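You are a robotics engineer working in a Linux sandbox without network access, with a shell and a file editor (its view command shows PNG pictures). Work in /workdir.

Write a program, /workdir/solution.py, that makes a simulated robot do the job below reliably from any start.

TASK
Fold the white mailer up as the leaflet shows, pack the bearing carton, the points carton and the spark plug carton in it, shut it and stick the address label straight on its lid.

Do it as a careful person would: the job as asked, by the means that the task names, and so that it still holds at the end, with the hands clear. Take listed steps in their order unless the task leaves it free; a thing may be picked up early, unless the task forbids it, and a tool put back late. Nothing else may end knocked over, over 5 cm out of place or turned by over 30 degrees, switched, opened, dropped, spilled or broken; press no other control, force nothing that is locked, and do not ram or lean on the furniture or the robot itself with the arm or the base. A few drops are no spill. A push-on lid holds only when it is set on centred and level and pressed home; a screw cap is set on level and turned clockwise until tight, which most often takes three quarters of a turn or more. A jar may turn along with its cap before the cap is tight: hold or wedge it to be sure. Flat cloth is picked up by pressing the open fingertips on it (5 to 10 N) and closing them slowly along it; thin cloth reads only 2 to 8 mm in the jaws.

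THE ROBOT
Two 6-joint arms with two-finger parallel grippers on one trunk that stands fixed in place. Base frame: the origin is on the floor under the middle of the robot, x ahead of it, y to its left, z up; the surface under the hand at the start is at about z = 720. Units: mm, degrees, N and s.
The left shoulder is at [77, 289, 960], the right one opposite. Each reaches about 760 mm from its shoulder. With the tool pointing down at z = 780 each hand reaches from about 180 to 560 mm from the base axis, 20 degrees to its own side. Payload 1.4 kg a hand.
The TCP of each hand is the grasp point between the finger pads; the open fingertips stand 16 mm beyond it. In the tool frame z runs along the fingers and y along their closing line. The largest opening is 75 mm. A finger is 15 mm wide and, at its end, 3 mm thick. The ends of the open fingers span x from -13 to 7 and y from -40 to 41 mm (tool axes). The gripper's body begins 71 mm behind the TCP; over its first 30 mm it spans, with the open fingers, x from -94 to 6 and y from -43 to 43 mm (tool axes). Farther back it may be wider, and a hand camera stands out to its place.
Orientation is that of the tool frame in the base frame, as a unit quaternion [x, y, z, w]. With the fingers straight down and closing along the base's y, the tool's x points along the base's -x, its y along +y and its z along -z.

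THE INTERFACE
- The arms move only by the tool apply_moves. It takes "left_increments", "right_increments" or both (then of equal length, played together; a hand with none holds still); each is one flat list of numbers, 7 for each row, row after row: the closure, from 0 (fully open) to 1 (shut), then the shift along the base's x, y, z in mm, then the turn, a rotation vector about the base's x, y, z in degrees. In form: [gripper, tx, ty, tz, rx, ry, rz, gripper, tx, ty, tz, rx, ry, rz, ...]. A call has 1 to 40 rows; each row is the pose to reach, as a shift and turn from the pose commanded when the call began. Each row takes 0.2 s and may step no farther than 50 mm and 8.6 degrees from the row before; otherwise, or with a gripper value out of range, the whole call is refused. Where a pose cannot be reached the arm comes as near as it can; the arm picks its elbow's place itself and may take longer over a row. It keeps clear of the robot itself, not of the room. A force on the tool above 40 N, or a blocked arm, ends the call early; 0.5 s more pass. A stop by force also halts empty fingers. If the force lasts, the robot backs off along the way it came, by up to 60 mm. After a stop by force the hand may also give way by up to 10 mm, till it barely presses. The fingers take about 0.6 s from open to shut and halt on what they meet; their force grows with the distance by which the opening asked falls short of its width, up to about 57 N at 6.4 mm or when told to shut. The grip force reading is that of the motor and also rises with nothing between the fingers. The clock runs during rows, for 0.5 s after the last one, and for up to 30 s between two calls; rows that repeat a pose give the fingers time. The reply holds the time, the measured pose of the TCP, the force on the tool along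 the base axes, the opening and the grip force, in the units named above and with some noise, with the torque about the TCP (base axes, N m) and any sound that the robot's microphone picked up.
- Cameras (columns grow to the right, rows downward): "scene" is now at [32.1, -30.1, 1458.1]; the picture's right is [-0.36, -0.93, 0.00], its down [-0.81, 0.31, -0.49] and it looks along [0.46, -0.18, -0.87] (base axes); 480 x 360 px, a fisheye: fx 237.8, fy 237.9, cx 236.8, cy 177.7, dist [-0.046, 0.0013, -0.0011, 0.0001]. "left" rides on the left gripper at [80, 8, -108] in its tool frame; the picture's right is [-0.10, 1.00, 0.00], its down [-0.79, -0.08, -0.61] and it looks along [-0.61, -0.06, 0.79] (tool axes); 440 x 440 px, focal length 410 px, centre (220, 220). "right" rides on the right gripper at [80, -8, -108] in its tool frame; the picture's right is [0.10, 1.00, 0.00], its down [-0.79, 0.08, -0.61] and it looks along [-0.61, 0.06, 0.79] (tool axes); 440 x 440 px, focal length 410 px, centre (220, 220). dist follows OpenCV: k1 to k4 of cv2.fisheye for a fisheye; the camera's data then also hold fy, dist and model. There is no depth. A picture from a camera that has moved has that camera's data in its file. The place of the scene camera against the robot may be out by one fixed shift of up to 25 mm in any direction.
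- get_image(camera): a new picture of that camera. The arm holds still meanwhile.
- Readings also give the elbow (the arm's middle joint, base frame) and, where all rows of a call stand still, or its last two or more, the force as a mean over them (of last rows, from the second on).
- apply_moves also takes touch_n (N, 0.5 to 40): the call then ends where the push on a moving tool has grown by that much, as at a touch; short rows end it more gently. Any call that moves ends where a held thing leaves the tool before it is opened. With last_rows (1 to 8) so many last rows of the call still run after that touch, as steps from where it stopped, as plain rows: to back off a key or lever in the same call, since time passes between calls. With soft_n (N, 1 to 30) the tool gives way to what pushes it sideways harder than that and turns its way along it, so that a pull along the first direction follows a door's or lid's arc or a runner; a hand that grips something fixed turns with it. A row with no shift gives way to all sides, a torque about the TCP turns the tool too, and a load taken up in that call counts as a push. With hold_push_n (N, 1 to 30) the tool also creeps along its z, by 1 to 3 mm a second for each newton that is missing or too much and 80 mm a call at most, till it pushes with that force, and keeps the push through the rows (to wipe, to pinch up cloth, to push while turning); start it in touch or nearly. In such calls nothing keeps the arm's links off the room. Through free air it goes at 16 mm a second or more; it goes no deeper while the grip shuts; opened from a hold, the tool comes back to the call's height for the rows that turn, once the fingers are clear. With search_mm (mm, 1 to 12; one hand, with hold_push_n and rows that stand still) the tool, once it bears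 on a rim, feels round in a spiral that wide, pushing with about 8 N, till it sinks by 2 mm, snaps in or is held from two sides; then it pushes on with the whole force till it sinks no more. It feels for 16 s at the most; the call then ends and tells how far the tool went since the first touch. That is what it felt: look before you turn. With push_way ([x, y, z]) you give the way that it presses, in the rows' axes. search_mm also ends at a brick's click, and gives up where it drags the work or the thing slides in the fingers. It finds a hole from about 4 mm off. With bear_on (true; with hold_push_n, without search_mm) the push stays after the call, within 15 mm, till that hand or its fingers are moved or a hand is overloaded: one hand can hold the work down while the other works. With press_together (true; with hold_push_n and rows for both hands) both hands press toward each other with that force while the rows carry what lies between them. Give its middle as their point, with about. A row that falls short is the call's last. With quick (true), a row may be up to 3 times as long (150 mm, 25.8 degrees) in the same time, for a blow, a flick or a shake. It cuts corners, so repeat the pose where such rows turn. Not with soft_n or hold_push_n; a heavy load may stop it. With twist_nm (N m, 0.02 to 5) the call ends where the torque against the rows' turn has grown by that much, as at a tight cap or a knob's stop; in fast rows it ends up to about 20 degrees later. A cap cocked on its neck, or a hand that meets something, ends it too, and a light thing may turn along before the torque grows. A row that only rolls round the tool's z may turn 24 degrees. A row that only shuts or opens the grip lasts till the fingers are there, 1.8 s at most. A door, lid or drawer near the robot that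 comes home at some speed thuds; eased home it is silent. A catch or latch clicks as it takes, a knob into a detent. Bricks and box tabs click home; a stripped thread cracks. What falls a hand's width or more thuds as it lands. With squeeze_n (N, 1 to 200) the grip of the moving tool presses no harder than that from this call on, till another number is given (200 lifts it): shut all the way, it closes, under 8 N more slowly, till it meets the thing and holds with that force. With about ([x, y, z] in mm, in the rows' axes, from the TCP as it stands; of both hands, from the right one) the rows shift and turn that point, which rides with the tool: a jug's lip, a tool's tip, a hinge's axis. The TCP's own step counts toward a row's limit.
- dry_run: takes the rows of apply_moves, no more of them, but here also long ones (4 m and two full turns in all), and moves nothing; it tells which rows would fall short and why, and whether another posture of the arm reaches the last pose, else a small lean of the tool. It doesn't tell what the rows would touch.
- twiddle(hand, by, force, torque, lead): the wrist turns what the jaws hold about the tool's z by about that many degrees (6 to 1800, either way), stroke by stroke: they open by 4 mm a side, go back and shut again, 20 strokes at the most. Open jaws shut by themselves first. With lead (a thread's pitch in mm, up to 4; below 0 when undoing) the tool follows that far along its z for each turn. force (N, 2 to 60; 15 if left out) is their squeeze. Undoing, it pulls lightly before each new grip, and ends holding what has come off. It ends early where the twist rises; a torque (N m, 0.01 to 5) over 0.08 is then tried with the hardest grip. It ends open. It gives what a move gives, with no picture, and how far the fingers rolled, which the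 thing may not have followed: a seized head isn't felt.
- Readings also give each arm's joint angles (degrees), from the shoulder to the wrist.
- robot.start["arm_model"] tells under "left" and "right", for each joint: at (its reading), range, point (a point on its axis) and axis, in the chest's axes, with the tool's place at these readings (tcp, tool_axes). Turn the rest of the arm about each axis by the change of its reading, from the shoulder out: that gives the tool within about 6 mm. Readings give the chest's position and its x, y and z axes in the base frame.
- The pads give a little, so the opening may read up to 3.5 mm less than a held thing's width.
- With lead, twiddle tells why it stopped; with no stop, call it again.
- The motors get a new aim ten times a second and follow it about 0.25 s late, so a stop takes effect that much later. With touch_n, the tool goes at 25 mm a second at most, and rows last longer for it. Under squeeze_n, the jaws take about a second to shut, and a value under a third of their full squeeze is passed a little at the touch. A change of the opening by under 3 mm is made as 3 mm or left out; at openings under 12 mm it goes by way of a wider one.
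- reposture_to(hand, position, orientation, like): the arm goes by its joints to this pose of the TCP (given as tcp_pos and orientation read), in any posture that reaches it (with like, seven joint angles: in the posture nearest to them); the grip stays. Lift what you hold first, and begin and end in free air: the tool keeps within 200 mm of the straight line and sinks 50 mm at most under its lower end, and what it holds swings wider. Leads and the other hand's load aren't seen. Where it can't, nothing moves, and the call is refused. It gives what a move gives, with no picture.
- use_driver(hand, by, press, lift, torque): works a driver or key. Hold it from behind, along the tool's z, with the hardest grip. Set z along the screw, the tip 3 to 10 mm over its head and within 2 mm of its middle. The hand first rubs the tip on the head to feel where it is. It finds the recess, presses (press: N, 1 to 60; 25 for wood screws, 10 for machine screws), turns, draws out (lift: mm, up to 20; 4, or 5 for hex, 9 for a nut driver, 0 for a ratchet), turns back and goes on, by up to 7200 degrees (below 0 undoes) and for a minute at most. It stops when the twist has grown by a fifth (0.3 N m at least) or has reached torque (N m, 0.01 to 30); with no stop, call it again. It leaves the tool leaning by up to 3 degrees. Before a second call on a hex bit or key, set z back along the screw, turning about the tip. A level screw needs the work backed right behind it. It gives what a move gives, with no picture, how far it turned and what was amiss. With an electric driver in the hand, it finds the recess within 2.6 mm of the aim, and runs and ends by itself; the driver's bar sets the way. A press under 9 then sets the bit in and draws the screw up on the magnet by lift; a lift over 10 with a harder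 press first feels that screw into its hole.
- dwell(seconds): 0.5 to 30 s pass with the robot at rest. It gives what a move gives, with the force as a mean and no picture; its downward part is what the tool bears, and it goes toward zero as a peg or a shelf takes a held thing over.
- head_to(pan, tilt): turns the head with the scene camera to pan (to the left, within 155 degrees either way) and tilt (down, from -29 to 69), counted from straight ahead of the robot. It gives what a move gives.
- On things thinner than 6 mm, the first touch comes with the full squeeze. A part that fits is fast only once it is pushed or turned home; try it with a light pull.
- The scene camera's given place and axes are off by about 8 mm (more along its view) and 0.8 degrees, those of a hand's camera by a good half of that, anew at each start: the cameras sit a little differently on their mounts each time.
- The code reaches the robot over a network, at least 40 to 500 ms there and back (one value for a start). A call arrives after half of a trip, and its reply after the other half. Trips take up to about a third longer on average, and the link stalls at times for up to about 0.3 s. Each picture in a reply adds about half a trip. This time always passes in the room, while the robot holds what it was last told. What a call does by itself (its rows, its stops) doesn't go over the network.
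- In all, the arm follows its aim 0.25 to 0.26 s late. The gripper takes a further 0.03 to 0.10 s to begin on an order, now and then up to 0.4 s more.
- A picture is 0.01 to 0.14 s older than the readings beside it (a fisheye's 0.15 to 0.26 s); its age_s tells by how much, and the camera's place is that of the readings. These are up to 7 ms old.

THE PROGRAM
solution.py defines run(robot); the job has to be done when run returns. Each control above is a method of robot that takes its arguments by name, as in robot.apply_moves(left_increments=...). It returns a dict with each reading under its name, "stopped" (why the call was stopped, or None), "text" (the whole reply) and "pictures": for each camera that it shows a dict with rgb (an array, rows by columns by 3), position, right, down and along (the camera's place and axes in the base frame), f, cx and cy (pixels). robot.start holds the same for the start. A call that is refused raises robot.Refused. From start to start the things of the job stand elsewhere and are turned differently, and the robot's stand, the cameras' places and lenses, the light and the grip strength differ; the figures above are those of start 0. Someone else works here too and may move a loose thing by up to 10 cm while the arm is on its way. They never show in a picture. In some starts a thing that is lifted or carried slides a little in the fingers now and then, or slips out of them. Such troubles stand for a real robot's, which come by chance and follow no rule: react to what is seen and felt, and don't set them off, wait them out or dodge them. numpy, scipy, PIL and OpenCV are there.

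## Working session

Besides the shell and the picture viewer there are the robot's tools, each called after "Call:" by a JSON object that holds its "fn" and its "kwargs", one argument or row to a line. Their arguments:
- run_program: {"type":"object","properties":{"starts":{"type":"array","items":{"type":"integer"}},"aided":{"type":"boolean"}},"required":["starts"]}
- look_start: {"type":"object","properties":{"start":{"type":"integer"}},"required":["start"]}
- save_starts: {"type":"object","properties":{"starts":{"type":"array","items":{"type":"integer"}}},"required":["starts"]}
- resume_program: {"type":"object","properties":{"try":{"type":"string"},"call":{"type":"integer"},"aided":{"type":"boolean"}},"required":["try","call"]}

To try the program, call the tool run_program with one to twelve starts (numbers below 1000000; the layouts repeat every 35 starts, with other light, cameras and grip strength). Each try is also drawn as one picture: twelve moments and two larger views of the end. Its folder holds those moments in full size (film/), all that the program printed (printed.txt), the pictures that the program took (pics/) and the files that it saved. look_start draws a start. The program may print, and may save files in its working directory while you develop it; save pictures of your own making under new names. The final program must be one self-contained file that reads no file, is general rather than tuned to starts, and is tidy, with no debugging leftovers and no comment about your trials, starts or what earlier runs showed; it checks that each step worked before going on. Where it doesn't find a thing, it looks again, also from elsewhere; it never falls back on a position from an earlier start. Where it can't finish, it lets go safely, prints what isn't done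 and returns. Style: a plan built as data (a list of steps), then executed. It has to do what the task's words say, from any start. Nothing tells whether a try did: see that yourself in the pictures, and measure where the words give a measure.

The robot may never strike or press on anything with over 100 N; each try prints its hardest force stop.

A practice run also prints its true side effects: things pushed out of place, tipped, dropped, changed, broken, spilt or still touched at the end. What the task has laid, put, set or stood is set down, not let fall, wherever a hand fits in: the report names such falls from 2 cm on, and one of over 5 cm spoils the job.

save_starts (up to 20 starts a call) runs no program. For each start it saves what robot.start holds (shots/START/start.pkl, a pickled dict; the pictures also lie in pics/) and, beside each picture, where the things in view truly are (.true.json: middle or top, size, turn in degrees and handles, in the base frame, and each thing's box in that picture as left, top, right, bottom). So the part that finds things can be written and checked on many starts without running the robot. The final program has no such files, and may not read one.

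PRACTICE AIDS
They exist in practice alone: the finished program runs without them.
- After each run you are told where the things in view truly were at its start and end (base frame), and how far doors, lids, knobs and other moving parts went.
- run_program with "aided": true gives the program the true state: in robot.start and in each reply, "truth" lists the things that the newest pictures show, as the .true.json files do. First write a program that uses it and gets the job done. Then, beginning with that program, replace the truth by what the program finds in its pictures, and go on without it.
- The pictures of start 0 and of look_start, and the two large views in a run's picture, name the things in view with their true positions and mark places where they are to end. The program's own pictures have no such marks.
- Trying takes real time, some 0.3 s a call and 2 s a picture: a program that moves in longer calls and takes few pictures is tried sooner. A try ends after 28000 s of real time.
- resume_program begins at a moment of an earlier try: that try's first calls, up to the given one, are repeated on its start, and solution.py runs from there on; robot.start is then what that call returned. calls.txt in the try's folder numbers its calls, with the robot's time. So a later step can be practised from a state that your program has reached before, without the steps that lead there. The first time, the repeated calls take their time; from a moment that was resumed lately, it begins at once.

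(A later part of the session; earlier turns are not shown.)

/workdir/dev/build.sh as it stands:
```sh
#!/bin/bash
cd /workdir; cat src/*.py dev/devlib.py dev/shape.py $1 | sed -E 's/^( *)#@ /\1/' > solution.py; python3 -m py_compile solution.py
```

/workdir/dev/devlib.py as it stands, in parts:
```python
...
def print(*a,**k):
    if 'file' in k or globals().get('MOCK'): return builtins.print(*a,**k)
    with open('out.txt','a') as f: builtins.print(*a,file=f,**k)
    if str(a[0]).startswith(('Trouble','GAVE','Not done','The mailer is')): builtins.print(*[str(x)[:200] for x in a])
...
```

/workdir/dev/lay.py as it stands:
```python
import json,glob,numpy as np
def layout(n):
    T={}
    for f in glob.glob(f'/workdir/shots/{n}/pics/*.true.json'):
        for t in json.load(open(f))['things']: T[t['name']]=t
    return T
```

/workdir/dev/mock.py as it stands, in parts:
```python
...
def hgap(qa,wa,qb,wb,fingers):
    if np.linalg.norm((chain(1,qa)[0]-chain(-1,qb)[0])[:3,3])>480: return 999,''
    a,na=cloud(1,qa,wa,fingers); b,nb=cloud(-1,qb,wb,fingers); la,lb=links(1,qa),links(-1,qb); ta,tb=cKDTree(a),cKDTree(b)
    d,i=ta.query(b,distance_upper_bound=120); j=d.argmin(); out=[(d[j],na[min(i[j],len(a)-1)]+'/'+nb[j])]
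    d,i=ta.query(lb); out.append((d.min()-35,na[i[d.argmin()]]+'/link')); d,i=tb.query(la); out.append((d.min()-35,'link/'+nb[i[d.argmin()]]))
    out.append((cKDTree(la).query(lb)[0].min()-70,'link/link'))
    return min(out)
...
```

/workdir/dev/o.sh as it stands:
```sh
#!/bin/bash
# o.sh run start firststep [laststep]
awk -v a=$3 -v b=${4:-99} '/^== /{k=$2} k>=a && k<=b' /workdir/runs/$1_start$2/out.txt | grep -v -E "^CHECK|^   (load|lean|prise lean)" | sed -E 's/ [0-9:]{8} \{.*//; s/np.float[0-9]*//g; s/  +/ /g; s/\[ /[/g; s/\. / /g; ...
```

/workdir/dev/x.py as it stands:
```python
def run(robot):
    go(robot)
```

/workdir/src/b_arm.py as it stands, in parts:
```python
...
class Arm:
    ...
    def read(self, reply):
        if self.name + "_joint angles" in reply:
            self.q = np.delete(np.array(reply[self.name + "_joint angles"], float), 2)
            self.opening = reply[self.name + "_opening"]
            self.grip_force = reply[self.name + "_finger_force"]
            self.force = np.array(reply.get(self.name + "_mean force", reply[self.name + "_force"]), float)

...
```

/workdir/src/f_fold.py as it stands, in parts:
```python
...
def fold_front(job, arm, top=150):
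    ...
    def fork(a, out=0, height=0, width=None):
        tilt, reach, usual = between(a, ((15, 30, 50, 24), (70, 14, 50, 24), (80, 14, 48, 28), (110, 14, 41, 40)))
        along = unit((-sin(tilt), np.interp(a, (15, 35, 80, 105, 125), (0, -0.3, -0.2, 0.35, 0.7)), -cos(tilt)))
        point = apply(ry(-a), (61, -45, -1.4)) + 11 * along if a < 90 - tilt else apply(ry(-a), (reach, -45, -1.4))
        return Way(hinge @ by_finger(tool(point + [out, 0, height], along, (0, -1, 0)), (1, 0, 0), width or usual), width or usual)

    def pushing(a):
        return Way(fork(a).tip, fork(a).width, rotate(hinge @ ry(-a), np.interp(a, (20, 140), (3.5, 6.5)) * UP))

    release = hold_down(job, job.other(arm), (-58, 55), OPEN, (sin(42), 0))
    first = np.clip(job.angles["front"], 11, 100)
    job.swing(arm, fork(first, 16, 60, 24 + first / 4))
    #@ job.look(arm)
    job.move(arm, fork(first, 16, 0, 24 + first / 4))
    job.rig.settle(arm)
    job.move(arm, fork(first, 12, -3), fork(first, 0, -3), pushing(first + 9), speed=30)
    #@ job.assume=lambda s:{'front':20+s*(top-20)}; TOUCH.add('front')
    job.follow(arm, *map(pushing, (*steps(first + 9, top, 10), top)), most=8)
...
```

```bash
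cd /workdir && W=200 dev/o.sh 097 10 5; tail -5 runs/097_start10/moves.txt | cut -c1-220; grep -h "stop dev" runs/097_start10/out.txt; echo; W=150 dev/o.sh 097 2 12 | tail -14;  tail -7 runs/097_start2/moves.txt | cut -c1-220; grep -h "stop dev" runs/097_start2/out.txt; ls runs/097_start16/film; grep -h -B1 -A1 "passed its limit" runs/0*/out.txt | grep -c STOP
```

```text
== 5 lift the front wall's edge
[346] at [400 46] -88.8 share 1.00 err [-11 0.5 0.2]
[349] at [400 45] -88.8 share 1.00 err [-11 0.2 0.2]
 [363] STOP stopped in row 1 (left hand): the force on the tool passed its limit at 40 N (the readings are from after the stop); the commanded pose is now the measured one
 stop dev ('l', array([-0.7, 6.8, 3 , -1.5, -7.1, -0.6]), array([66., 11]), array([48., 38., 113., 25., 92., -40]))
Trouble as I tried to lift the front wall's edge: a move was cut short: stopped in row 1 (left hand): the force on the tool passed its limit at 40 N (the readings are from after the stop); the command
GAVE UP lift the front wall's edge
[368] failed l [-46.8 -94.1 2.2] F[0.3 -0.1 2.4] w60 | bW=0 fW=1 LfE=0 LinW=20 Llidwing=0 LoutW=0 lid=0 RbE=0 RfE=0 RinW=20 RoutW=0 RWtop=0 | [411, 45, 722] yaw -89 tilt 0
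344 l want[-458. -161.  210.] miss[ 0. -0. -2.] push[0. 0. 0.] w74 g0 dq[-0.  1. -1.  1.  1.  1.]
347 l want[-45. -92.  81.] miss[-2. -3.  1.] push[0. 0. 0.] w74 g0 dq[ 0.  1.  0. -1.  1. -1.]
352 l want[-45. -92.   9.] miss[-6. -6. -2.] push[0. 0. 0.] w74 g0 dq[ 0.  1. -0. -1.  1.  1.]
361 l want[-45. -92.   1.] miss[-3. -2. -1.] push[  0.    0.  -24.2] w74 g0 dq[-0.  7.  3. -1. -6.  1.]
362 l want[-45. -89.   1.] miss[-3.  0. -1.] push[  0.    0.  -24.2] w66 g0 dq[-1.  6.  3. -0. -7. -1.]
   stop dev ('l', array([-0.7,  6.8,  3. , -1.5, -7.1, -0.6]), array([66., 11.]), array([ 48.,  38., 113.,  25.,  92., -40.]))

[869] 8.5 [-85.8 81.8] r [108.9 0.3 70.3] F[4.6 0.9 2.8] w52 g0 bW=88 fW=90 RinW=39 RoutW=91 RWtop=14 [395,58,721] -89
[872] 10.0 [-84.1 80.2] r [107.1 0.2 68.7] F[4.3 0.7 3.2] w52 g0 bW=88 fW=90 RinW=41 RoutW=91 RWtop=16 [395,58,721] -89
[875] 11.5 [-82.2 80.7] r [104.2 -2 68.6] F[4.4 1.5 3.3] w52 g0 bW=88 fW=90 RinW=41 RoutW=91 RWtop=19 [395,58,721] -89
[878] 13.0 [-75.4 81.3] r [97.1 -6 69.3] F[3.7 1.1 2.9] w52 g0 bW=88 fW=90 RinW=42 RoutW=91 RWtop=24 [395,58,721] -89
[881] 3.5 [-55.1 64.7] r [78.7 -11.2 53.3] F[3.2 -2.9 3.6] w52 g1 bW=88 fW=90 RinW=46 RoutW=91 RWtop=50 [395,58,721] -89
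[884] 3.0 [-56.4 54.7] r [79.5 -10.7 44 ] F[4.5 -3.3 4.8] w49 g1 bW=88 fW=90 RinW=47 RoutW=91 RWtop=61 [395,58,721] -89
[887] 3.0 [-57.6 45.1] r [80.1 -7.8 35.9] F[2.9 -2.2 3.8] w48 g1 bW=88 fW=90 RinW=48 RoutW=91 RWtop=72 [395,58,721] -89
[890] 3.0 [-61.8 34.2] r [81.9 -5.1 29 ] F[1.8 -1.9 2.9] w41 g2 bW=88 fW=90 RinW=48 RoutW=90 RWtop=87 [395,58,721] -89
[893] 3.0 [-76.1 24.4] r [88.7 -3.3 23.4] F[0.8 -1.8 3.1] w26 g1 bW=88 fW=90 RinW=59 RoutW=89 RWtop=98 [395,58,721] -89
 [899] STOP stopped in row 1 (left hand): the force on the tool passed its limit at 40 N (the readings are from after the stop); the commanded pose is
 stop dev ('r', array([-2.5, 2.2, -0.9, -3.1, 3.8, 0 ]), array([30., 6]), array([46., 38., 124., -21., 121., 28]))
Trouble as I tried to roll the right wall over: a move was cut short: stopped in row 1 (left hand): the force on the tool passed its limit at 40 N (th
GAVE UP roll the right wall over
[904] failed l [-11.4 -1.4 -0.1] F[-0.5 -0.1 21.1] w0 r [93.6 23.6 24 ] F[0.4 -0 0.1] w18 | bW=89 fW=90 Llidwing=0 lid=0 RfE=90 RinW=99 Rlidwing=0 Rou
879 r want[82. -0. 60.] miss[ -3. -12.  -6.] push[-3.5  1.2 -5. ] w52 g0 dq[ 1.  2. -1. -1.  1.  1.]
882 r want[82. -0. 48.] miss[ -3. -10.  -3.] push[-3.5  0.9 -3.5] w49 g3 dq[ 1.  2. -1. -2.  0.  0.]
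885 r want[82. -0. 39.] miss[-3. -8. -3.] push[-2.6  0.7 -3. ] w48 g1 dq[ 0.  2. -1. -1.  0.  0.]
888 r want[85. -0. 33.] miss[-3. -5. -4.] push[-1.5  0.7 -3. ] w41 g0 dq[ 0.  1. -0. -0.  1. -0.]
891 r want[91. -0. 26.] miss[-3. -4. -2.] push[-0.3  0.7 -3. ] w26 g1 dq[ 0.  2. -0.  1.  2. -1.]
894 l want[-14.   0.   3.] miss[ 3. -7. -2.] push[  1.   1. -17.] w0 g36 dq[-0.  5.  3. 10.  3. -1.]
895 r want[100.  28.  27.] miss[ -7. -24.  -5.] push[0. 0. 0.] w20 g18 dq[-1.  3.  1. -6.  3. -2.]
   stop dev ('l', array([-0.4,  2.3,  0.2,  2. ,  0.6, -0. ]), array([28.,  5.]), array([ 36.,  34., 136., -36., 116.,  28.]))
   stop dev ('r', array([-2.5,  2.2, -0.9, -3.1,  3.8,  0. ]), array([30.,  6.]), array([ 46.,  38., 124., -21., 121.,  28.]))
00_0s.png
01_24s.png
02_49s.png
03_94s.png
04_127s.png
05_163s.png
06_197s.png
07_249s.png
08_298s.png
09_388s.png
10_440s.png
11_510s.png
7
```

```bash
cd /workdir && W=220 dev/o.sh 097 13 6; tail -6 runs/097_start13/moves.txt | cut -c1-200; cat dev/mock.py | cut -c1-260; grep -h "other arm" runs/0*/out.txt | cut -c1-200 | sort | uniq | head -20
```

```text
== 6 fold the front wall up
[400] at [408 138] -72.9 share 0.99 err [-5.6 -7 -0.9]
[409] at [408 138] -73.0 share 0.99 err [-5.6 -6.9 -1 ]
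 [425] left hand out of reach, approached as far as the arm can: row 1 (row 1: the arm would meet the other arm; short by 17.0 mm and 3.0 degrees)
Trouble as I tried to fold the front wall up: a pose is out of reach: row 1 (row 1: the arm would meet the other arm; short by 17.0 mm and 3.0 degrees).
GAVE UP fold the front wall up
[429] failed l [-50 -62.4 53 ] F[-0.7 -3.4 -2.3] w29 r [46 52 3] F[1.8 2.8 20.1] w74 | bW=0 fW=73 LfE=0 LinW=20 LoutW=1 LWtop=0 lid=0 RbE=0 RinW=18 Rlidwing=0 RoutW=1 | [415, 145, 721] yaw -73 tilt 0
419 l want[ -46. -102.   18.] miss[ 0. -1.  2.] push[0.  1.2 3.3] w24 g1 dq[-1. -1. -1.  0.  3.  0.]
420 l want[-47. -98.  27.] miss[-0. -2. -0.] push[-0.1  2.3  2.5] w24 g1 dq[-1.  1. -1.  0.  4. -0.]
421 l want[-48. -92.  35.] miss[-1. -1.  1.] push[-0.1  3.3  2.2] w24 g2 dq[-1.  1. -1. -1.  3. -2.]
422 l want[-48. -85.  42.] miss[-2.  0.  1.] push[-0.1  4.2  1.5] w24 g2 dq[-1. -2. -2. -1.  3. -2.]
423 l want[-48. -77.  47.] miss[-3.  4.  3.] push[0.  4.9 0.8] w24 g2 dq[-1. -2. -1. -3.  2. -2.]
424 l want[-47. -67.  51.] miss[-3.  4.  2.] push[ 0.4  4.8 -0.3] w24 g2 dq[-1. -1. -2. -3.  1. -2.]
"""offline run of the plan with an ideal robot and ideal sight: mock.py layouts [first last] ; V=1 for clearances"""
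import sys,os,time,numpy as np
sys.path.insert(0,'/workdir/dev'); os.makedirs('/tmp/mock',exist_ok=True); os.chdir('/tmp/mock')
from lay import layout
G={'__name__':'sol'}; exec(compile(open(os.environ.get('SOL','/workdir/solution.py')).read(),'solution.py','exec'),G); globals().update({k:v for k,v in G.items() if not k.startswith('__') and k!='print'})
G['MOCK']=True; V=int(os.environ.get('V',0))
def call(s,control,**a):
    for arm in s.arms: arm.q=arm.goal.copy(); arm.opening=arm.width or (60 if any(f.name=="prise" for f in __import__("traceback").extract_stack()) else 0)
    s.heard+='click'; return {'stopped':None}
Rig.call=call; Rig.wait=lambda s,seconds=0:None; Rig.settle=lambda s,*a,**k:None
G['brief']=G['show']=G['save']=G['check_held']=G['log_view']=lambda *a,**k:None
Job.look=lambda s,arm=None:type('V',(),dict(foreign=None,light=0))(); Job.locate=lambda s,*a:None; Job.calibrate=lambda s,n:None; Job.map_table=lambda s:None; Job.sight_blank=lambda s:(s.frame,0)
Job.fit=lambda s,v,f,u:(f,{'lid':90},1); Job.find=lambda s,finder,what:s.label if what=='label' else finder.__self__.frame
Carton.find=lambda s,v,w:s.frame; Carton.note=0; G['fit_place']=lambda v,i,f,frame,rise=0:(frame,1); G['seek']=lambda v,p,f,*a:f; G['label_is_on']=lambda *a:True; Carton.coloured=lambda *a:(1,0)
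def links(side,q):
    P=chain(side,q)[1]
    return np.vstack([np.linspace(P[2],P[3],16),np.linspace(P[3],P[4],5)])
def cloud(side,q,w,fingers):
    p,n=hand_cloud(side,w); keep=np.ones(len(p),bool) if fingers else ~np.isin(n,('f1','f2'))
    return apply(chain(side,q)[0],p[keep]),n[keep]
def hgap(qa,wa,qb,wb,fingers):
    if np.linalg.norm((chain(1,qa)[0]-chain(-1,qb)[0])[:3,3])>480: return 999,''
    a,na=cloud(1,qa,wa,fingers); b,nb=cloud(-1,qb,wb,fingers); la,lb=links(1,qa),links(-1,qb); ta,tb=cKDTree(a),cKDTree(b)
    d,i=ta.query(b,distance_upper_bound=120); j=d.argmin(); out=[(d[j],na[min(i[j],len(a)-1)]+'/'+nb[j])]
    d,i=ta.query(lb); out.append((d.min()-35,na[i[d.argmin()]]+'/link')); d,i=tb.query(la); out.append((d.min()-35,'link/'+nb[i[d.argmin()]]))
    out.append((cKDTree(la).query(lb)[0].min()-70,'link/link'))
    return min(out)
_send=Rig.send; _move=G['_rmove']
BL=[]
def move(s,paths,speed=120.0,**o):
    BL.clear()
    before={arm:(arm.goal,arm.aim,arm.width) for arm in s.arms}; sent={}; n0=len(LEANS); trace={arm:[] for arm in s.arms}; give=Arm.give
    def g(arm,q,f):
        if sys._getframe(1).f_code.co_name=='move': trace[arm].append(q); BL.append((round(40+6*max(1.3*np.linalg.norm(f[:3])-1.5,0)-12-gap(chain(arm.side,q)[0],chain(arm.side,q+give(arm,q,1.3*f))[0])[0]),arm.name[0],round(np.linalg.norm(f[:3]),1)))
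        return give(arm,q,f)
    Arm.give=g; Rig.send=lambda s,aims,**o:sent.update(aims)
    try: _move(s,paths,speed,**o)
    finally: Arm.give=give; Rig.send=_send
    n=max(map(len,sent.values())); job=JOBS[0]; notes={}; gc=gw=(999,'')
    things=[(c.name[:5],cKDTree(face_points(c.faces(c.frame),5))) for c in job.cartons]+[('feeder',cKDTree(face_points(feeder_faces(job.label),6)))]
    for k in sorted(set(range(0,n,max(1,n//6)))|{n-1}) if V else ():
        st=[(trace[a][k],*sent[a][k]) if a in sent else before[a] for a in s.arms]
        true=[x[0]+a.bent(x[0],a.errors) for a,x in zip(s.arms,st)]
        gc=min(gc,hgap(st[0][1],st[0][2],st[1][1],st[1][2],False)); gw=min(gw,hgap(true[0],st[0][2],true[1],st[1][2],True))
        for a,x in zip(s.arms,st):
            if a not in sent: continue
            dq=np.abs(x[1]-x[0]).max()
            if dq>11: notes[a.name[0]+' LOAD']=min(notes.get(a.name[0]+' LOAD',(99,)),(-dq,''))
            p=apply(a.tip_at(x[0])@inv(TIP),hand_cloud(a.side,x[2])[0][::3])
            for nm,tree in things:
                d=tree.query(p,distance_upper_bound=9)[0].min()
                if d<8 and not any(f.name in('pick','set_down','pack','move_aside') and getattr(sys._getframe(i).f_locals.get('carton'),'name','')[:5]==nm for i,f in enumerate(__import__('traceback').extract_stack()[::-1])): notes[a.name[0]+' '+nm]=min(notes.g
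            ang=getattr(job,'assume',None)
            if ang is not None and V>1:
                for c in clearances(a.side,a.tip_at(x[0]),x[2],ang((k+1)/n) if callable(ang) else ang,job.frame,near=6):
                    key,_,v=c.partition('='); key,_,at=key.partition('@'); key=a.name[0]+' '+key
                    if 'ROOM' not in key: notes[key]=min(notes.get(key,(99,)),(float(v.split()[0]) if v else 0,at))
    for a in sent: a.aim,a.width=sent[a][-1]
    call(s,'')
    t=' '.join(['cmd %.0f %s'%gc]*int(gc[0]<40)+['true %.0f %s'%gw]*int(gw[0]<15)+['[%s%s %.0f]'%(k,'@'+v[1] if v[1] else '',v[0]) for k,v in notes.items()])
    lean=max(LEANS[n0:],key=lambda l:l[1],default=('',0))
    if lean[1]>(5 if V else 10): t+=' lean %s %.0f'%lean
    if min(BL)[0]<8: t+=' BLOCK %d %s %s'%min(BL)
    if t: print('    %s:'%'/'.join('%s%d'%(f.name[:9],f.lineno) for f in __import__('traceback').extract_stack()[-4:] if f.filename=='solution.py' and f.name not in ('move','follow','swing','draw_back','swing_to')),t)
Rig.follow=lambda s,paths,most=6,speed=80,**o:move(s,paths,speed,**o)
Rig.move=move
_drag=drag; _shove=shove
def drag(job,T): print('    drag',T[:2,3].round(),round(yaw_of(T))); _drag(job,T)
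def shove(job,a,T): print('    shove',a.name,T[:2,3].round(),round(yaw_of(T))); _shove(job,a,T)
G['drag']=drag; G['shove']=shove
#MAIN
first,last=map(int,sys.argv[2:4]) if len(sys.argv)>3 else (0,99)
for n in eval('['+sys.argv[1]+']'):
    class R: start=pickle.load(open(f'/workdir/shots/{n}/start.pkl','rb')); Refused=KeyError
    job=Job(Spy(R())); JOBS[:]=[job]; T=layout(n); t0=time.time()
    fr=lambda name,d,turn=0:on_table(*T[name]['centre'][:2],T[name]['yaw']+turn) if name in T else on_table(*d)
    job.frame=fr('white mailer',None); job.label=shift(z=75)@fr('address label',(560,-330,0),90)
    for c,d,turn in zip(job.cartons,((585,336,10),(520,-200,0),(600,420,0)),(0,90,0)): c.frame=fr(c.name,d,turn)
    edge=min([300]+[c.frame[0,3]-38 for c in job.cartons]+[job.frame[0,3]-110])
    job.table=(GRID[...,0]>edge)&(GRID[...,0]<1000)&(np.abs(GRID[...,1]-job.frame[1,3])<600)
    ex,e0,e1={27:(850,-150,250),16:(810,-200,200),17:(840,-200,200),15:(800,-300,130),6:(715,-90,380),12:(700,-230,200),13:(690,-220,130),14:(650,-250,130),20:(705,-70,360),25:(720,-100,300),11:(735,-200,250),33:(735,-100,300),23:(745,-150,250),10:(735,-200,28
    job.clutter=footprint(laid(*f) for f in feeder_faces(job.label)+label_faces(job.label))|job.tall
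    job.park(); print('#### layout',n,[(round(P[0,3]),round(P[1,3]),round(yaw_of(P))) for s in STATIONS for P in [s.place(job)]])
    for k,step in enumerate(make_plan(job)):
        if k>last: break
        job.assume=dict(job.angles)
        if k<first:
            job.angles.update({3:{"right inner":19},4:{"left inner":19},5:{"front":11},7:{"left wing":14},9:{"left front ear":92,"left back ear":92},11:{"right front ear":92,"right back ear":92}}.get(k,{}))
            if step.at: job.frame=step.at.place(job)
            if k==2:
                for c,p in zip(job.cartons,((500,480,20),(340,-420,-20),(370,480,20))): c.frame=on_table(*p)
            if step.action is pack: job.cartons.remove(step.arguments[0])
            job.angles.update({m:u[0] for m,u in step.bends.items()}); continue
        if V: print('  ==',k,step.title)
        LOADS.clear()
        try: step.do(job); os.environ.get('L') and print('  load',k,step.title,[max([l[1:] for l in LOADS if l[0]==n],default=0) for n in ('left','right')])
        except Failed as e: print('  FAILED',k,step.title,e,[(f.name,f.lineno) for f in __import__('traceback').extract_tb(e.__traceback__)][2:-1]); job.assume=None; job.let_go(); job.angles.update({m:u[0] for m,u in step.bends.items()})
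    print('   %.0f s'%(time.time()-t0))
   [425] left hand out of reach, approached as far as the arm can: row 1 (row 1: the arm would meet the other arm; short by 17.0 mm and 3.0 degrees)
   [548] left hand out of reach, approached as far as the arm can: row 1 (row 1: the arm would meet the other arm; short by 4.0 mm and 1.0 degrees)
Trouble as I tried to fold the front wall up: a pose is out of reach: row 1 (row 1: the arm would meet the other arm; short by 17.0 mm and 3.0 degrees).
```

View /workdir/runs/097_start13/film.png

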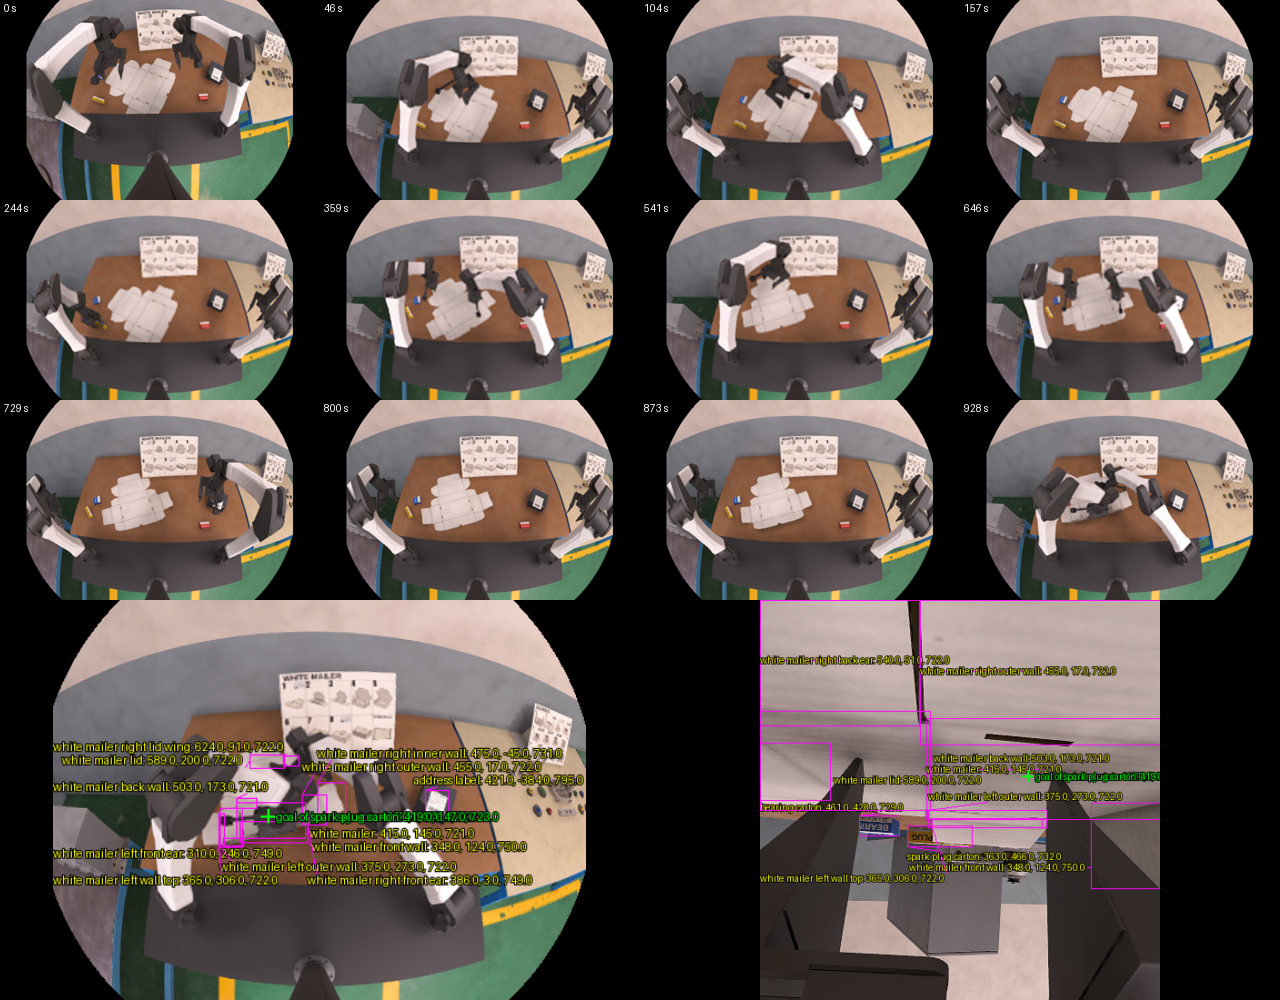

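```bash
cd /workdir && dev/build.sh dev/x.py; (V=1 python3 -u dev/mock.py 13,21,2,5,15,0,3,8,11,18 6 6 2>&1 | grep -E "layout|cmd|true" | cut -c1-150) ; grep -l "other arm" runs/0*/out.txt; grep -h -B6 "548. left hand" runs/0*/out.txt | cut -c1-160
```

```text
#### layout 13 [(416, 140, -72), (415, 10, -90), (395, 60, -88), (440, 0, -90)]
    fold_fron1660: cmd 36 plate/link true 13 f1/f1
    fold_fron1670/<lambda>1624: cmd 35 plate/plate lean right 8
#### layout 21 [(416, 20, -90), (415, 30, -88), (389, 90, -88), (440, 0, -90)]
    fold_fron1660: cmd 39 plate/plate true 14 f1/f1 BLOCK 7 l 5.3
    do2218/fold_fron1666: cmd 35 plate/plate
    fold_fron1670/<lambda>1624: cmd 35 plate/plate
#### layout 2 [(416, 20, -90), (415, 10, -90), (395, 50, -89), (440, 0, -90)]
    fold_fron1660: cmd 39 plate/plate true 14 f1/f1 BLOCK 7 l 5.3
    do2218/fold_fron1666: cmd 35 plate/plate
    fold_fron1670/<lambda>1624: cmd 35 plate/plate
#### layout 5 [(416, 20, -90), (415, 10, -90), (395, 10, -90), (440, 0, -90)]
    fold_fron1660: cmd 39 plate/plate true 14 f1/f1 BLOCK 7 l 5.3
    do2218/fold_fron1666: cmd 35 plate/plate
    fold_fron1670/<lambda>1624: cmd 35 plate/plate
#### layout 15 [(416, 20, -90), (415, 10, -90), (395, 20, -90), (440, 0, -90)]
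    fold_fron1660: cmd 39 plate/plate true 14 f1/f1 BLOCK 7 l 5.3
    do2218/fold_fron1666: cmd 35 plate/plate
    fold_fron1670/<lambda>1624: cmd 35 plate/plate
#### layout 0 [(416, 20, -90), (415, 10, -90), (395, 10, -90), (440, 0, -90)]
    fold_fron1660: cmd 39 plate/plate true 14 f1/f1 BLOCK 7 l 5.3
    do2218/fold_fron1666: cmd 35 plate/plate
    fold_fron1670/<lambda>1624: cmd 35 plate/plate
#### layout 3 [(416, 20, -90), (415, 10, -90), (395, 10, -90), (440, 0, -90)]
    fold_fron1660: cmd 39 plate/plate true 14 f1/f1 BLOCK 7 l 5.3
    do2218/fold_fron1666: cmd 35 plate/plate
    fold_fron1670/<lambda>1624: cmd 35 plate/plate
#### layout 8 [(416, 20, -90), (415, 10, -90), (395, 40, -89), (440, 0, -90)]
    fold_fron1660: cmd 39 plate/plate true 14 f1/f1 BLOCK 7 l 5.3
    do2218/fold_fron1666: cmd 35 plate/plate
    fold_fron1670/<lambda>1624: cmd 35 plate/plate
#### layout 11 [(416, 70, -84), (415, 30, -88), (395, 160, -86), (440, 0, -90)]
    fold_fron1660: true 14 f1/f1 BLOCK 7 l 5.4
    fold_fron1670/<lambda>1624: cmd 35 plate/plate
#### layout 18 [(416, 20, -90), (415, 10, -90), (395, 60, -88), (440, 0, -90)]
    fold_fron1660: cmd 39 plate/plate true 14 f1/f1 BLOCK 7 l 5.3
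    do2218/fold_fron1666: cmd 35 plate/plate
    fold_fron1670/<lambda>1624: cmd 35 plate/plate
runs/088_start0/out.txt
runs/097_start13/out.txt
   lean ('right', np.float64(0.3304311867168595))
   load ('left', np.float64(14.9), np.float64(6.8))
CHECKPOINT s5 call 515
== 6 fold the front wall up 09:56:31 {'apply_moves': 88, 'dwell': 35, 'get_image': 4} cpu 56
[518] at [418.  21.] -89.6 share 1.00 err [3.6 2.3 0.4]
[529] at [418.  21.] -89.6 share 0.99 err [3.7 2.4 0.4]
   [548] left hand out of reach, approached as far as the arm can: row 1 (row 1: the arm would meet the other arm; short by 4.0 mm and 1.0 degrees)
```

```bash
cd /workdir && cat > /tmp/t3.py <<'E'
import sys; sys.argv=['x','']
exec(open('/workdir/dev/mock.py').read().split('#MAIN')[0])
L=np.loadtxt('/workdir/runs/097_start13/log.txt')[-2:]
print(L[:,:13])
for a in (slice(1,7),slice(7,13)):
  for b in (slice(1,7),slice(7,13)):
    print(hgap(L[0,a],29,L[1,b],74,False),hgap(L[0,a],29,L[1,b],74,True))
E
python3 /tmp/t3.py; cat dev/shape.py | cut -c1-220 | head -30
```

```text
[[  1.   39.8  31.2 112.8  31.8 111.5 -30.1  40.9  32.5 114.8  34.7 110.5 -28.2]
 [ -1.   37.6  82.4  50.7  44.5  53.8 -61.7  36.4  74.9  46.   39.4  46.6 -61.1]]
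(np.float64(33.0558783423583), 'plate/link') (np.float64(33.0558783423583), 'plate/link')
(np.float64(5.889245967715826), 'plate/plate') (np.float64(1.064679745429179), 'f1/f1')
(np.float64(50.59939372396772), 'plate/link') (np.float64(47.92355346665489), 'f1/plate')
(np.float64(20.777839864107694), 'plate/plate') (np.float64(9.588640911758777), 'plate/f1')
from scipy.spatial import ConvexHull, cKDTree
def _hullpts(v,step=4):
    v=np.array(v,float); h=ConvexHull(v); out=[]
    for a,b,c in v[h.simplices]:
        n=int(max(np.linalg.norm(a-b),np.linalg.norm(a-c),np.linalg.norm(b-c))/step)+1
        i,j=np.meshgrid(np.arange(n+1),np.arange(n+1)); m=i+j<=n
        out.append(a+np.outer(i[m]/n,b-a)+np.outer(j[m]/n,c-a))
    p=np.vstack(out); _,k=np.unique((p/(step*0.7)).round(),axis=0,return_index=True); return np.vstack([p[k],v])
def _box(x,y,z): return [(a,b,c) for a in x for b in y for c in z]
def _cyl(c,r,z): return [(c[0]+r*cos(a),c[1]+r*sin(a),h) for a in range(0,360,30) for h in z]
FINGER=[_hullpts([(-4,0,16.5),(6,0,16.5),(-4,1.5,16.5),(6,1.5,16.5),(6,0,0),(6,6,0),(-13,0,0),(-10,6,0)],2),
        _hullpts([(6,0,0),(6,6,0),(-13,0,0),(-10,6,0),(-30,0,-10),(-50,0,-32),(6,13,-20),(-35,13,-20),(6,0,-57),(6,30,-45),(6,30,-57),(-70,0,-45),(-60,28,-45),(-90,0,-53),(-90,0,-57),(-90,28,-57)])]
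FINGER=np.vstack(FINGER)
PLATE=_hullpts(_box((-95,6),(-50,50),(-57,-85)),6); MOTOR=_hullpts(_cyl((-44,0),29,(-85,-195)),7)
def hand_points(side,width):
    cam=_hullpts(_box((76,100),(8*side-14,8*side+14),(-104,-132)),6); stalk=_hullpts(_box((-15,80),(-6,6),(-118,-128)),6)
    f=FINGER+[0,width/2,0]
    return dict(f1=f,f2=f*[1,-1,1],plate=PLATE,motor=MOTOR,cam=cam,stalk=stalk)
_HP={}
def hand_cloud(side,width):
    k=(side,round(width))
    if k not in _HP:
        d=hand_points(side,k[1]); _HP[k]=np.vstack(list(d.values())),np.concatenate([[n]*len(p) for n,p in d.items()])
    return _HP[k]
def hand_gap(Ta,wa,Tb,wb):
    a,na=hand_cloud(1,wa); b,nb=hand_cloud(-1,wb)
    d,i=cKDTree(apply(Ta,a)).query(apply(Tb,b)); j=d.argmin(); return d[j],na[i[j]],nb[j]
def _panelpts(name,step=3):
    o=np.array(PANELS[name][3]); lo,hi=o.min(0),o.max(0)
    g=np.array([(x,y) for x in np.arange(lo[0],hi[0],step) for y in np.arange(lo[1],hi[1],step) if cv2.pointPolygonTest(o.astype(np.float32),(float(x),float(y)),False)>=0])
```

```bash
cd /workdir && python3 - <<'E'
s=open('dev/mock.py').read()
s=s.replace("""gw=min(gw,hgap(true[0],st[0][2],true[1],st[1][2],True))
""","""gw=min(gw,hgap(true[0],st[0][2],true[1],st[1][2],True))
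        if len(sent)==1:
            i=int(s.left in sent); gm=min(gm,(*hgap(st[0][i],st[0][2],st[1][1-i],st[1][2],False),k,n))
""").replace("gc=gw=(999,'')","gc=gw=gm=(999,'')").replace("t=' '.join(['cmd %.0f %s'%gc]*int(gc[0]<40)","t=' '.join((['MIX %.0f %s %d/%d'%gm] if gm[0]<30 else [])+['cmd %.0f %s'%gc]*int(gc[0]<25)")
open('dev/mock.py','w').write(s)
E
(V=1 python3 -u dev/mock.py 13,2 3 20 2>&1 | grep -E "layout|MIX|cmd" | cut -c1-150)
```

```text
#### layout 13 [(416, 140, -72), (415, 10, -90), (395, 60, -88), (440, 0, -90)]
    fold_fron1660: MIX 8 plate/plate 12/28 true 13 f1/f1
    do2218/fold_fron1664: MIX 15 plate/plate 15/18
    do2218/fold_fron1666: MIX 21 plate/plate 0/10
    fold_ears1825/set_wall1802: MIX 27 plate/motor 3/4
    set_wall1805: MIX 8 plate/plate 8/10 true 11 plate/plate BLOCK 2 l 4.0
    fold_ears1825/set_wall1810: MIX 18 plate/plate 0/2 true 14 plate/plate
    fold_ears1825/set_wall1812: MIX 20 plate/plate 0/5
    do2218/fold_side1908: MIX 27 plate/plate 13/14
    do2218/fold_side1910: MIX 29 plate/plate 1/8
    do2218/stick_lab2170: MIX 29 plate/plate 4/5
#### layout 2 [(416, 20, -90), (415, 10, -90), (395, 50, -89), (440, 0, -90)]
    fold_fron1660: MIX 13 plate/plate 8/28 true 14 f1/f1 BLOCK 7 l 5.3
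    do2218/fold_fron1664: MIX 18 plate/plate 14/17
    do2218/fold_fron1666: MIX 23 plate/plate 0/9
    fold_ears1825/set_wall1802: MIX 27 plate/motor 3/4
    set_wall1805: MIX 7 plate/plate 8/10 true 11 plate/plate BLOCK 1 l 4.0
    fold_ears1825/set_wall1810: MIX 17 plate/plate 0/2 true 14 plate/plate
    fold_ears1825/set_wall1812: MIX 20 plate/plate 0/5
    do2218/fold_side1908: MIX 27 plate/plate 13/14
    do2218/fold_side1910: MIX 29 plate/plate 1/8
    stick_lab2176/stand_off1209: MIX 27 plate/plate 4/24
```

```bash
cd /workdir && cat > /tmp/scan.sh <<'E'
#!/bin/bash
# scan.sh name layouts first last 'sed expr'
sed -E "$5" /workdir/solution.py > /tmp/sol_$1.py
echo "== $1: $5"; SOL=/tmp/sol_$1.py V=${V:-1} python3 -u /workdir/dev/mock.py $2 $3 $4 2>&1 | grep -E "${G:-MIX|cmd|lean|BLOCK|FAIL|Error}" | cut -c1-${W:-150}
E
chmod +x /tmp/scan.sh
export G="fold_fron1660|FAIL|Error"
/tmp/scan.sh a 13,2 6 6 's/\(0, -0.3, -0.2, 0.35, 0.7\)/(0, -0.1, 0, 0.35, 0.7)/' > /tmp/a.txt &
/tmp/scan.sh b 13,2 6 6 's/\(-58, 55\), OPEN/(-66, 60), OPEN/' > /tmp/b.txt; wait; cat /tmp/a.txt /tmp/b.txt
/tmp/scan.sh a 13,2 6 6 's/\(61, -45, -1.4\)/(61, -55, -1.4)/; s/\(reach, -45, -1.4\)/(reach, -55, -1.4)/' > /tmp/a.txt &
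/tmp/scan.sh b 13,2 6 6 's/\(0, -0.3, -0.2, 0.35, 0.7\)/(0, -0.25, -0.05, 0.35, 0.7)/;s/\(-58, 55\), OPEN/(-66, 55), OPEN/' > /tmp/b.txt; wait; cat /tmp/a.txt /tmp/b.txt
```

```text
== a: s/\(0, -0.3, -0.2, 0.35, 0.7\)/(0, -0.1, 0, 0.35, 0.7)/
    fold_fron1660: MIX 17 plate/plate 8/25
    fold_fron1660: MIX 11 plate/plate 8/25 BLOCK 4 l 5.2
== b: s/\(-58, 55\), OPEN/(-66, 60), OPEN/
    fold_fron1660: MIX 9 plate/plate 12/29
    fold_fron1660: MIX 20 plate/plate 15/31 BLOCK 7 l 5.3
== a: s/\(61, -45, -1.4\)/(61, -55, -1.4)/; s/\(reach, -45, -1.4\)/(reach, -55, -1.4)/
    fold_fron1660: MIX 7 plate/plate 12/29 true 13 plate/f1
    fold_fron1660: MIX 15 plate/plate 10/31 BLOCK 6 l 5.4
== b: s/\(0, -0.3, -0.2, 0.35, 0.7\)/(0, -0.25, -0.05, 0.35, 0.7)/;s/\(-58, 55\), OPEN/(-66, 55), OPEN/
    fold_fron1660: MIX 13 plate/plate 12/29
    fold_fron1660: MIX 25 plate/plate 12/28 BLOCK 5 l 5.2
```

```bash
cd /workdir && sed -i 's|max(1,n//6)|max(1,n//int(os.environ.get("N",6)))|' dev/mock.py && export G="fold_fron1660|FAIL|Error" N=30
/tmp/scan.sh a 13,2 6 6 's/\(0, -0.3, -0.2, 0.35, 0.7\)/(0, -0.2, -0.05, 0.35, 0.7)/;s/\(-58, 55\), OPEN/(-68, 55), OPEN/' > /tmp/a.txt &
/tmp/scan.sh b 13,2 6 6 's/\(0, -0.3, -0.2, 0.35, 0.7\)/(0, -0.2, -0.05, 0.35, 0.7)/;s/\(-58, 55\), OPEN, \(sin\(42\)/(-64, 55), OPEN, (sin(45)/' > /tmp/b.txt; wait; cat /tmp/a.txt /tmp/b.txt
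/tmp/scan.sh a 13,2 6 6 's/xxx//' > /tmp/a.txt &
/tmp/scan.sh b 13,2 6 6 's/\(0, -0.3, -0.2, 0.35, 0.7\)/(0, -0.15, 0.05, 0.35, 0.7)/;s/\(-58, 55\), OPEN/(-66, 55), OPEN/' > /tmp/b.txt; wait; cat /tmp/a.txt /tmp/b.txt; grep -h -E "\] (front|eased)" runs/09[0-7]*/out.txt | cut -c1-110 | tail -24
```

```text
== a: s/\(0, -0.3, -0.2, 0.35, 0.7\)/(0, -0.2, -0.05, 0.35, 0.7)/;s/\(-58, 55\), OPEN/(-68, 55), OPEN/
    fold_fron1660: MIX 13 plate/plate 8/26
    fold_fron1660: MIX 21 plate/plate 10/27 BLOCK 5 l 5.2
== b: s/\(0, -0.3, -0.2, 0.35, 0.7\)/(0, -0.2, -0.05, 0.35, 0.7)/;s/\(-58, 55\), OPEN, \(sin\(42\)/(-64, 55), OPEN, (sin(45)/
    fold_fron1660: MIX 12 plate/plate 8/26
    fold_fron1660: MIX 22 plate/plate 10/27 BLOCK 5 l 5.2
== a: s/xxx//
    fold_fron1660: MIX 2 plate/plate 9/29 true 9 plate/f1
    fold_fron1660: MIX 1 plate/plate 11/31 true 10 plate/f1 BLOCK 7 l 5.3
== b: s/\(0, -0.3, -0.2, 0.35, 0.7\)/(0, -0.15, 0.05, 0.35, 0.7)/;s/\(-58, 55\), OPEN/(-66, 55), OPEN/
    fold_fron1660: MIX 20 plate/plate 10/26
    fold_fron1660: MIX 28 plate/plate 11/26 BLOCK 4 l 5.1
[350] front l [-40.  -24.8  24.2] F[-1.  -9.2  9.4] w41 g2 fW=136  [419,17,721] -95
[354] eased l [-46.2 -71.9  50.9] F[-1.9 -1.   0.4] w7 g0 fW=76  [419,17,721] -95
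[552] front ear l [-58.9 -44.3  17.8] F[-0.6 -0.4  0.8] w0 g41 bW=76 fW=75 LbE=96 LfE=159 RbE=-16 RfE=-1  [415
[343] front l [-45.1  -8.2  31.7] F[-5.1 -3.9 14.6] w40 g0 fW=146  [432,24,721] -92
[347] eased l [-46.5 -72.7  51.2] F[-1.8 -1.   0.5] w7 g0 fW=80  [432,24,721] -92
[585] front ear l [-58.7 -44.2  17. ] F[-1.  -0.6  0.8] w0 g40 bW=76 fW=82 LbE=96 LfE=160 RbE=-14 RfE=-14  [41
[810] front ear r [ 58.6 -44.5  18.7] F[ 1.1 -0.6  0.8] w0 g39 bW=88 fW=90 LfE=90 RbE=95 RfE=166  [394,58,721]
[441] front l [-42.1 -18.8  28.2] F[-2.9 -6.9 12.9] w40 g2 fW=141  [425,29,721] -91
[445] eased l [-45.7 -72.5  50.4] F[-1.7 -0.8  0.5] w6 g0 fW=79  [425,29,721] -91
[614] front ear l [-59.  -45.9  17.9] F[-0.8 -1.3  0.4] w0 g41 bW=75 fW=77 LbE=97 LfE=162 RbE=-14 RfE=-4  [425
```

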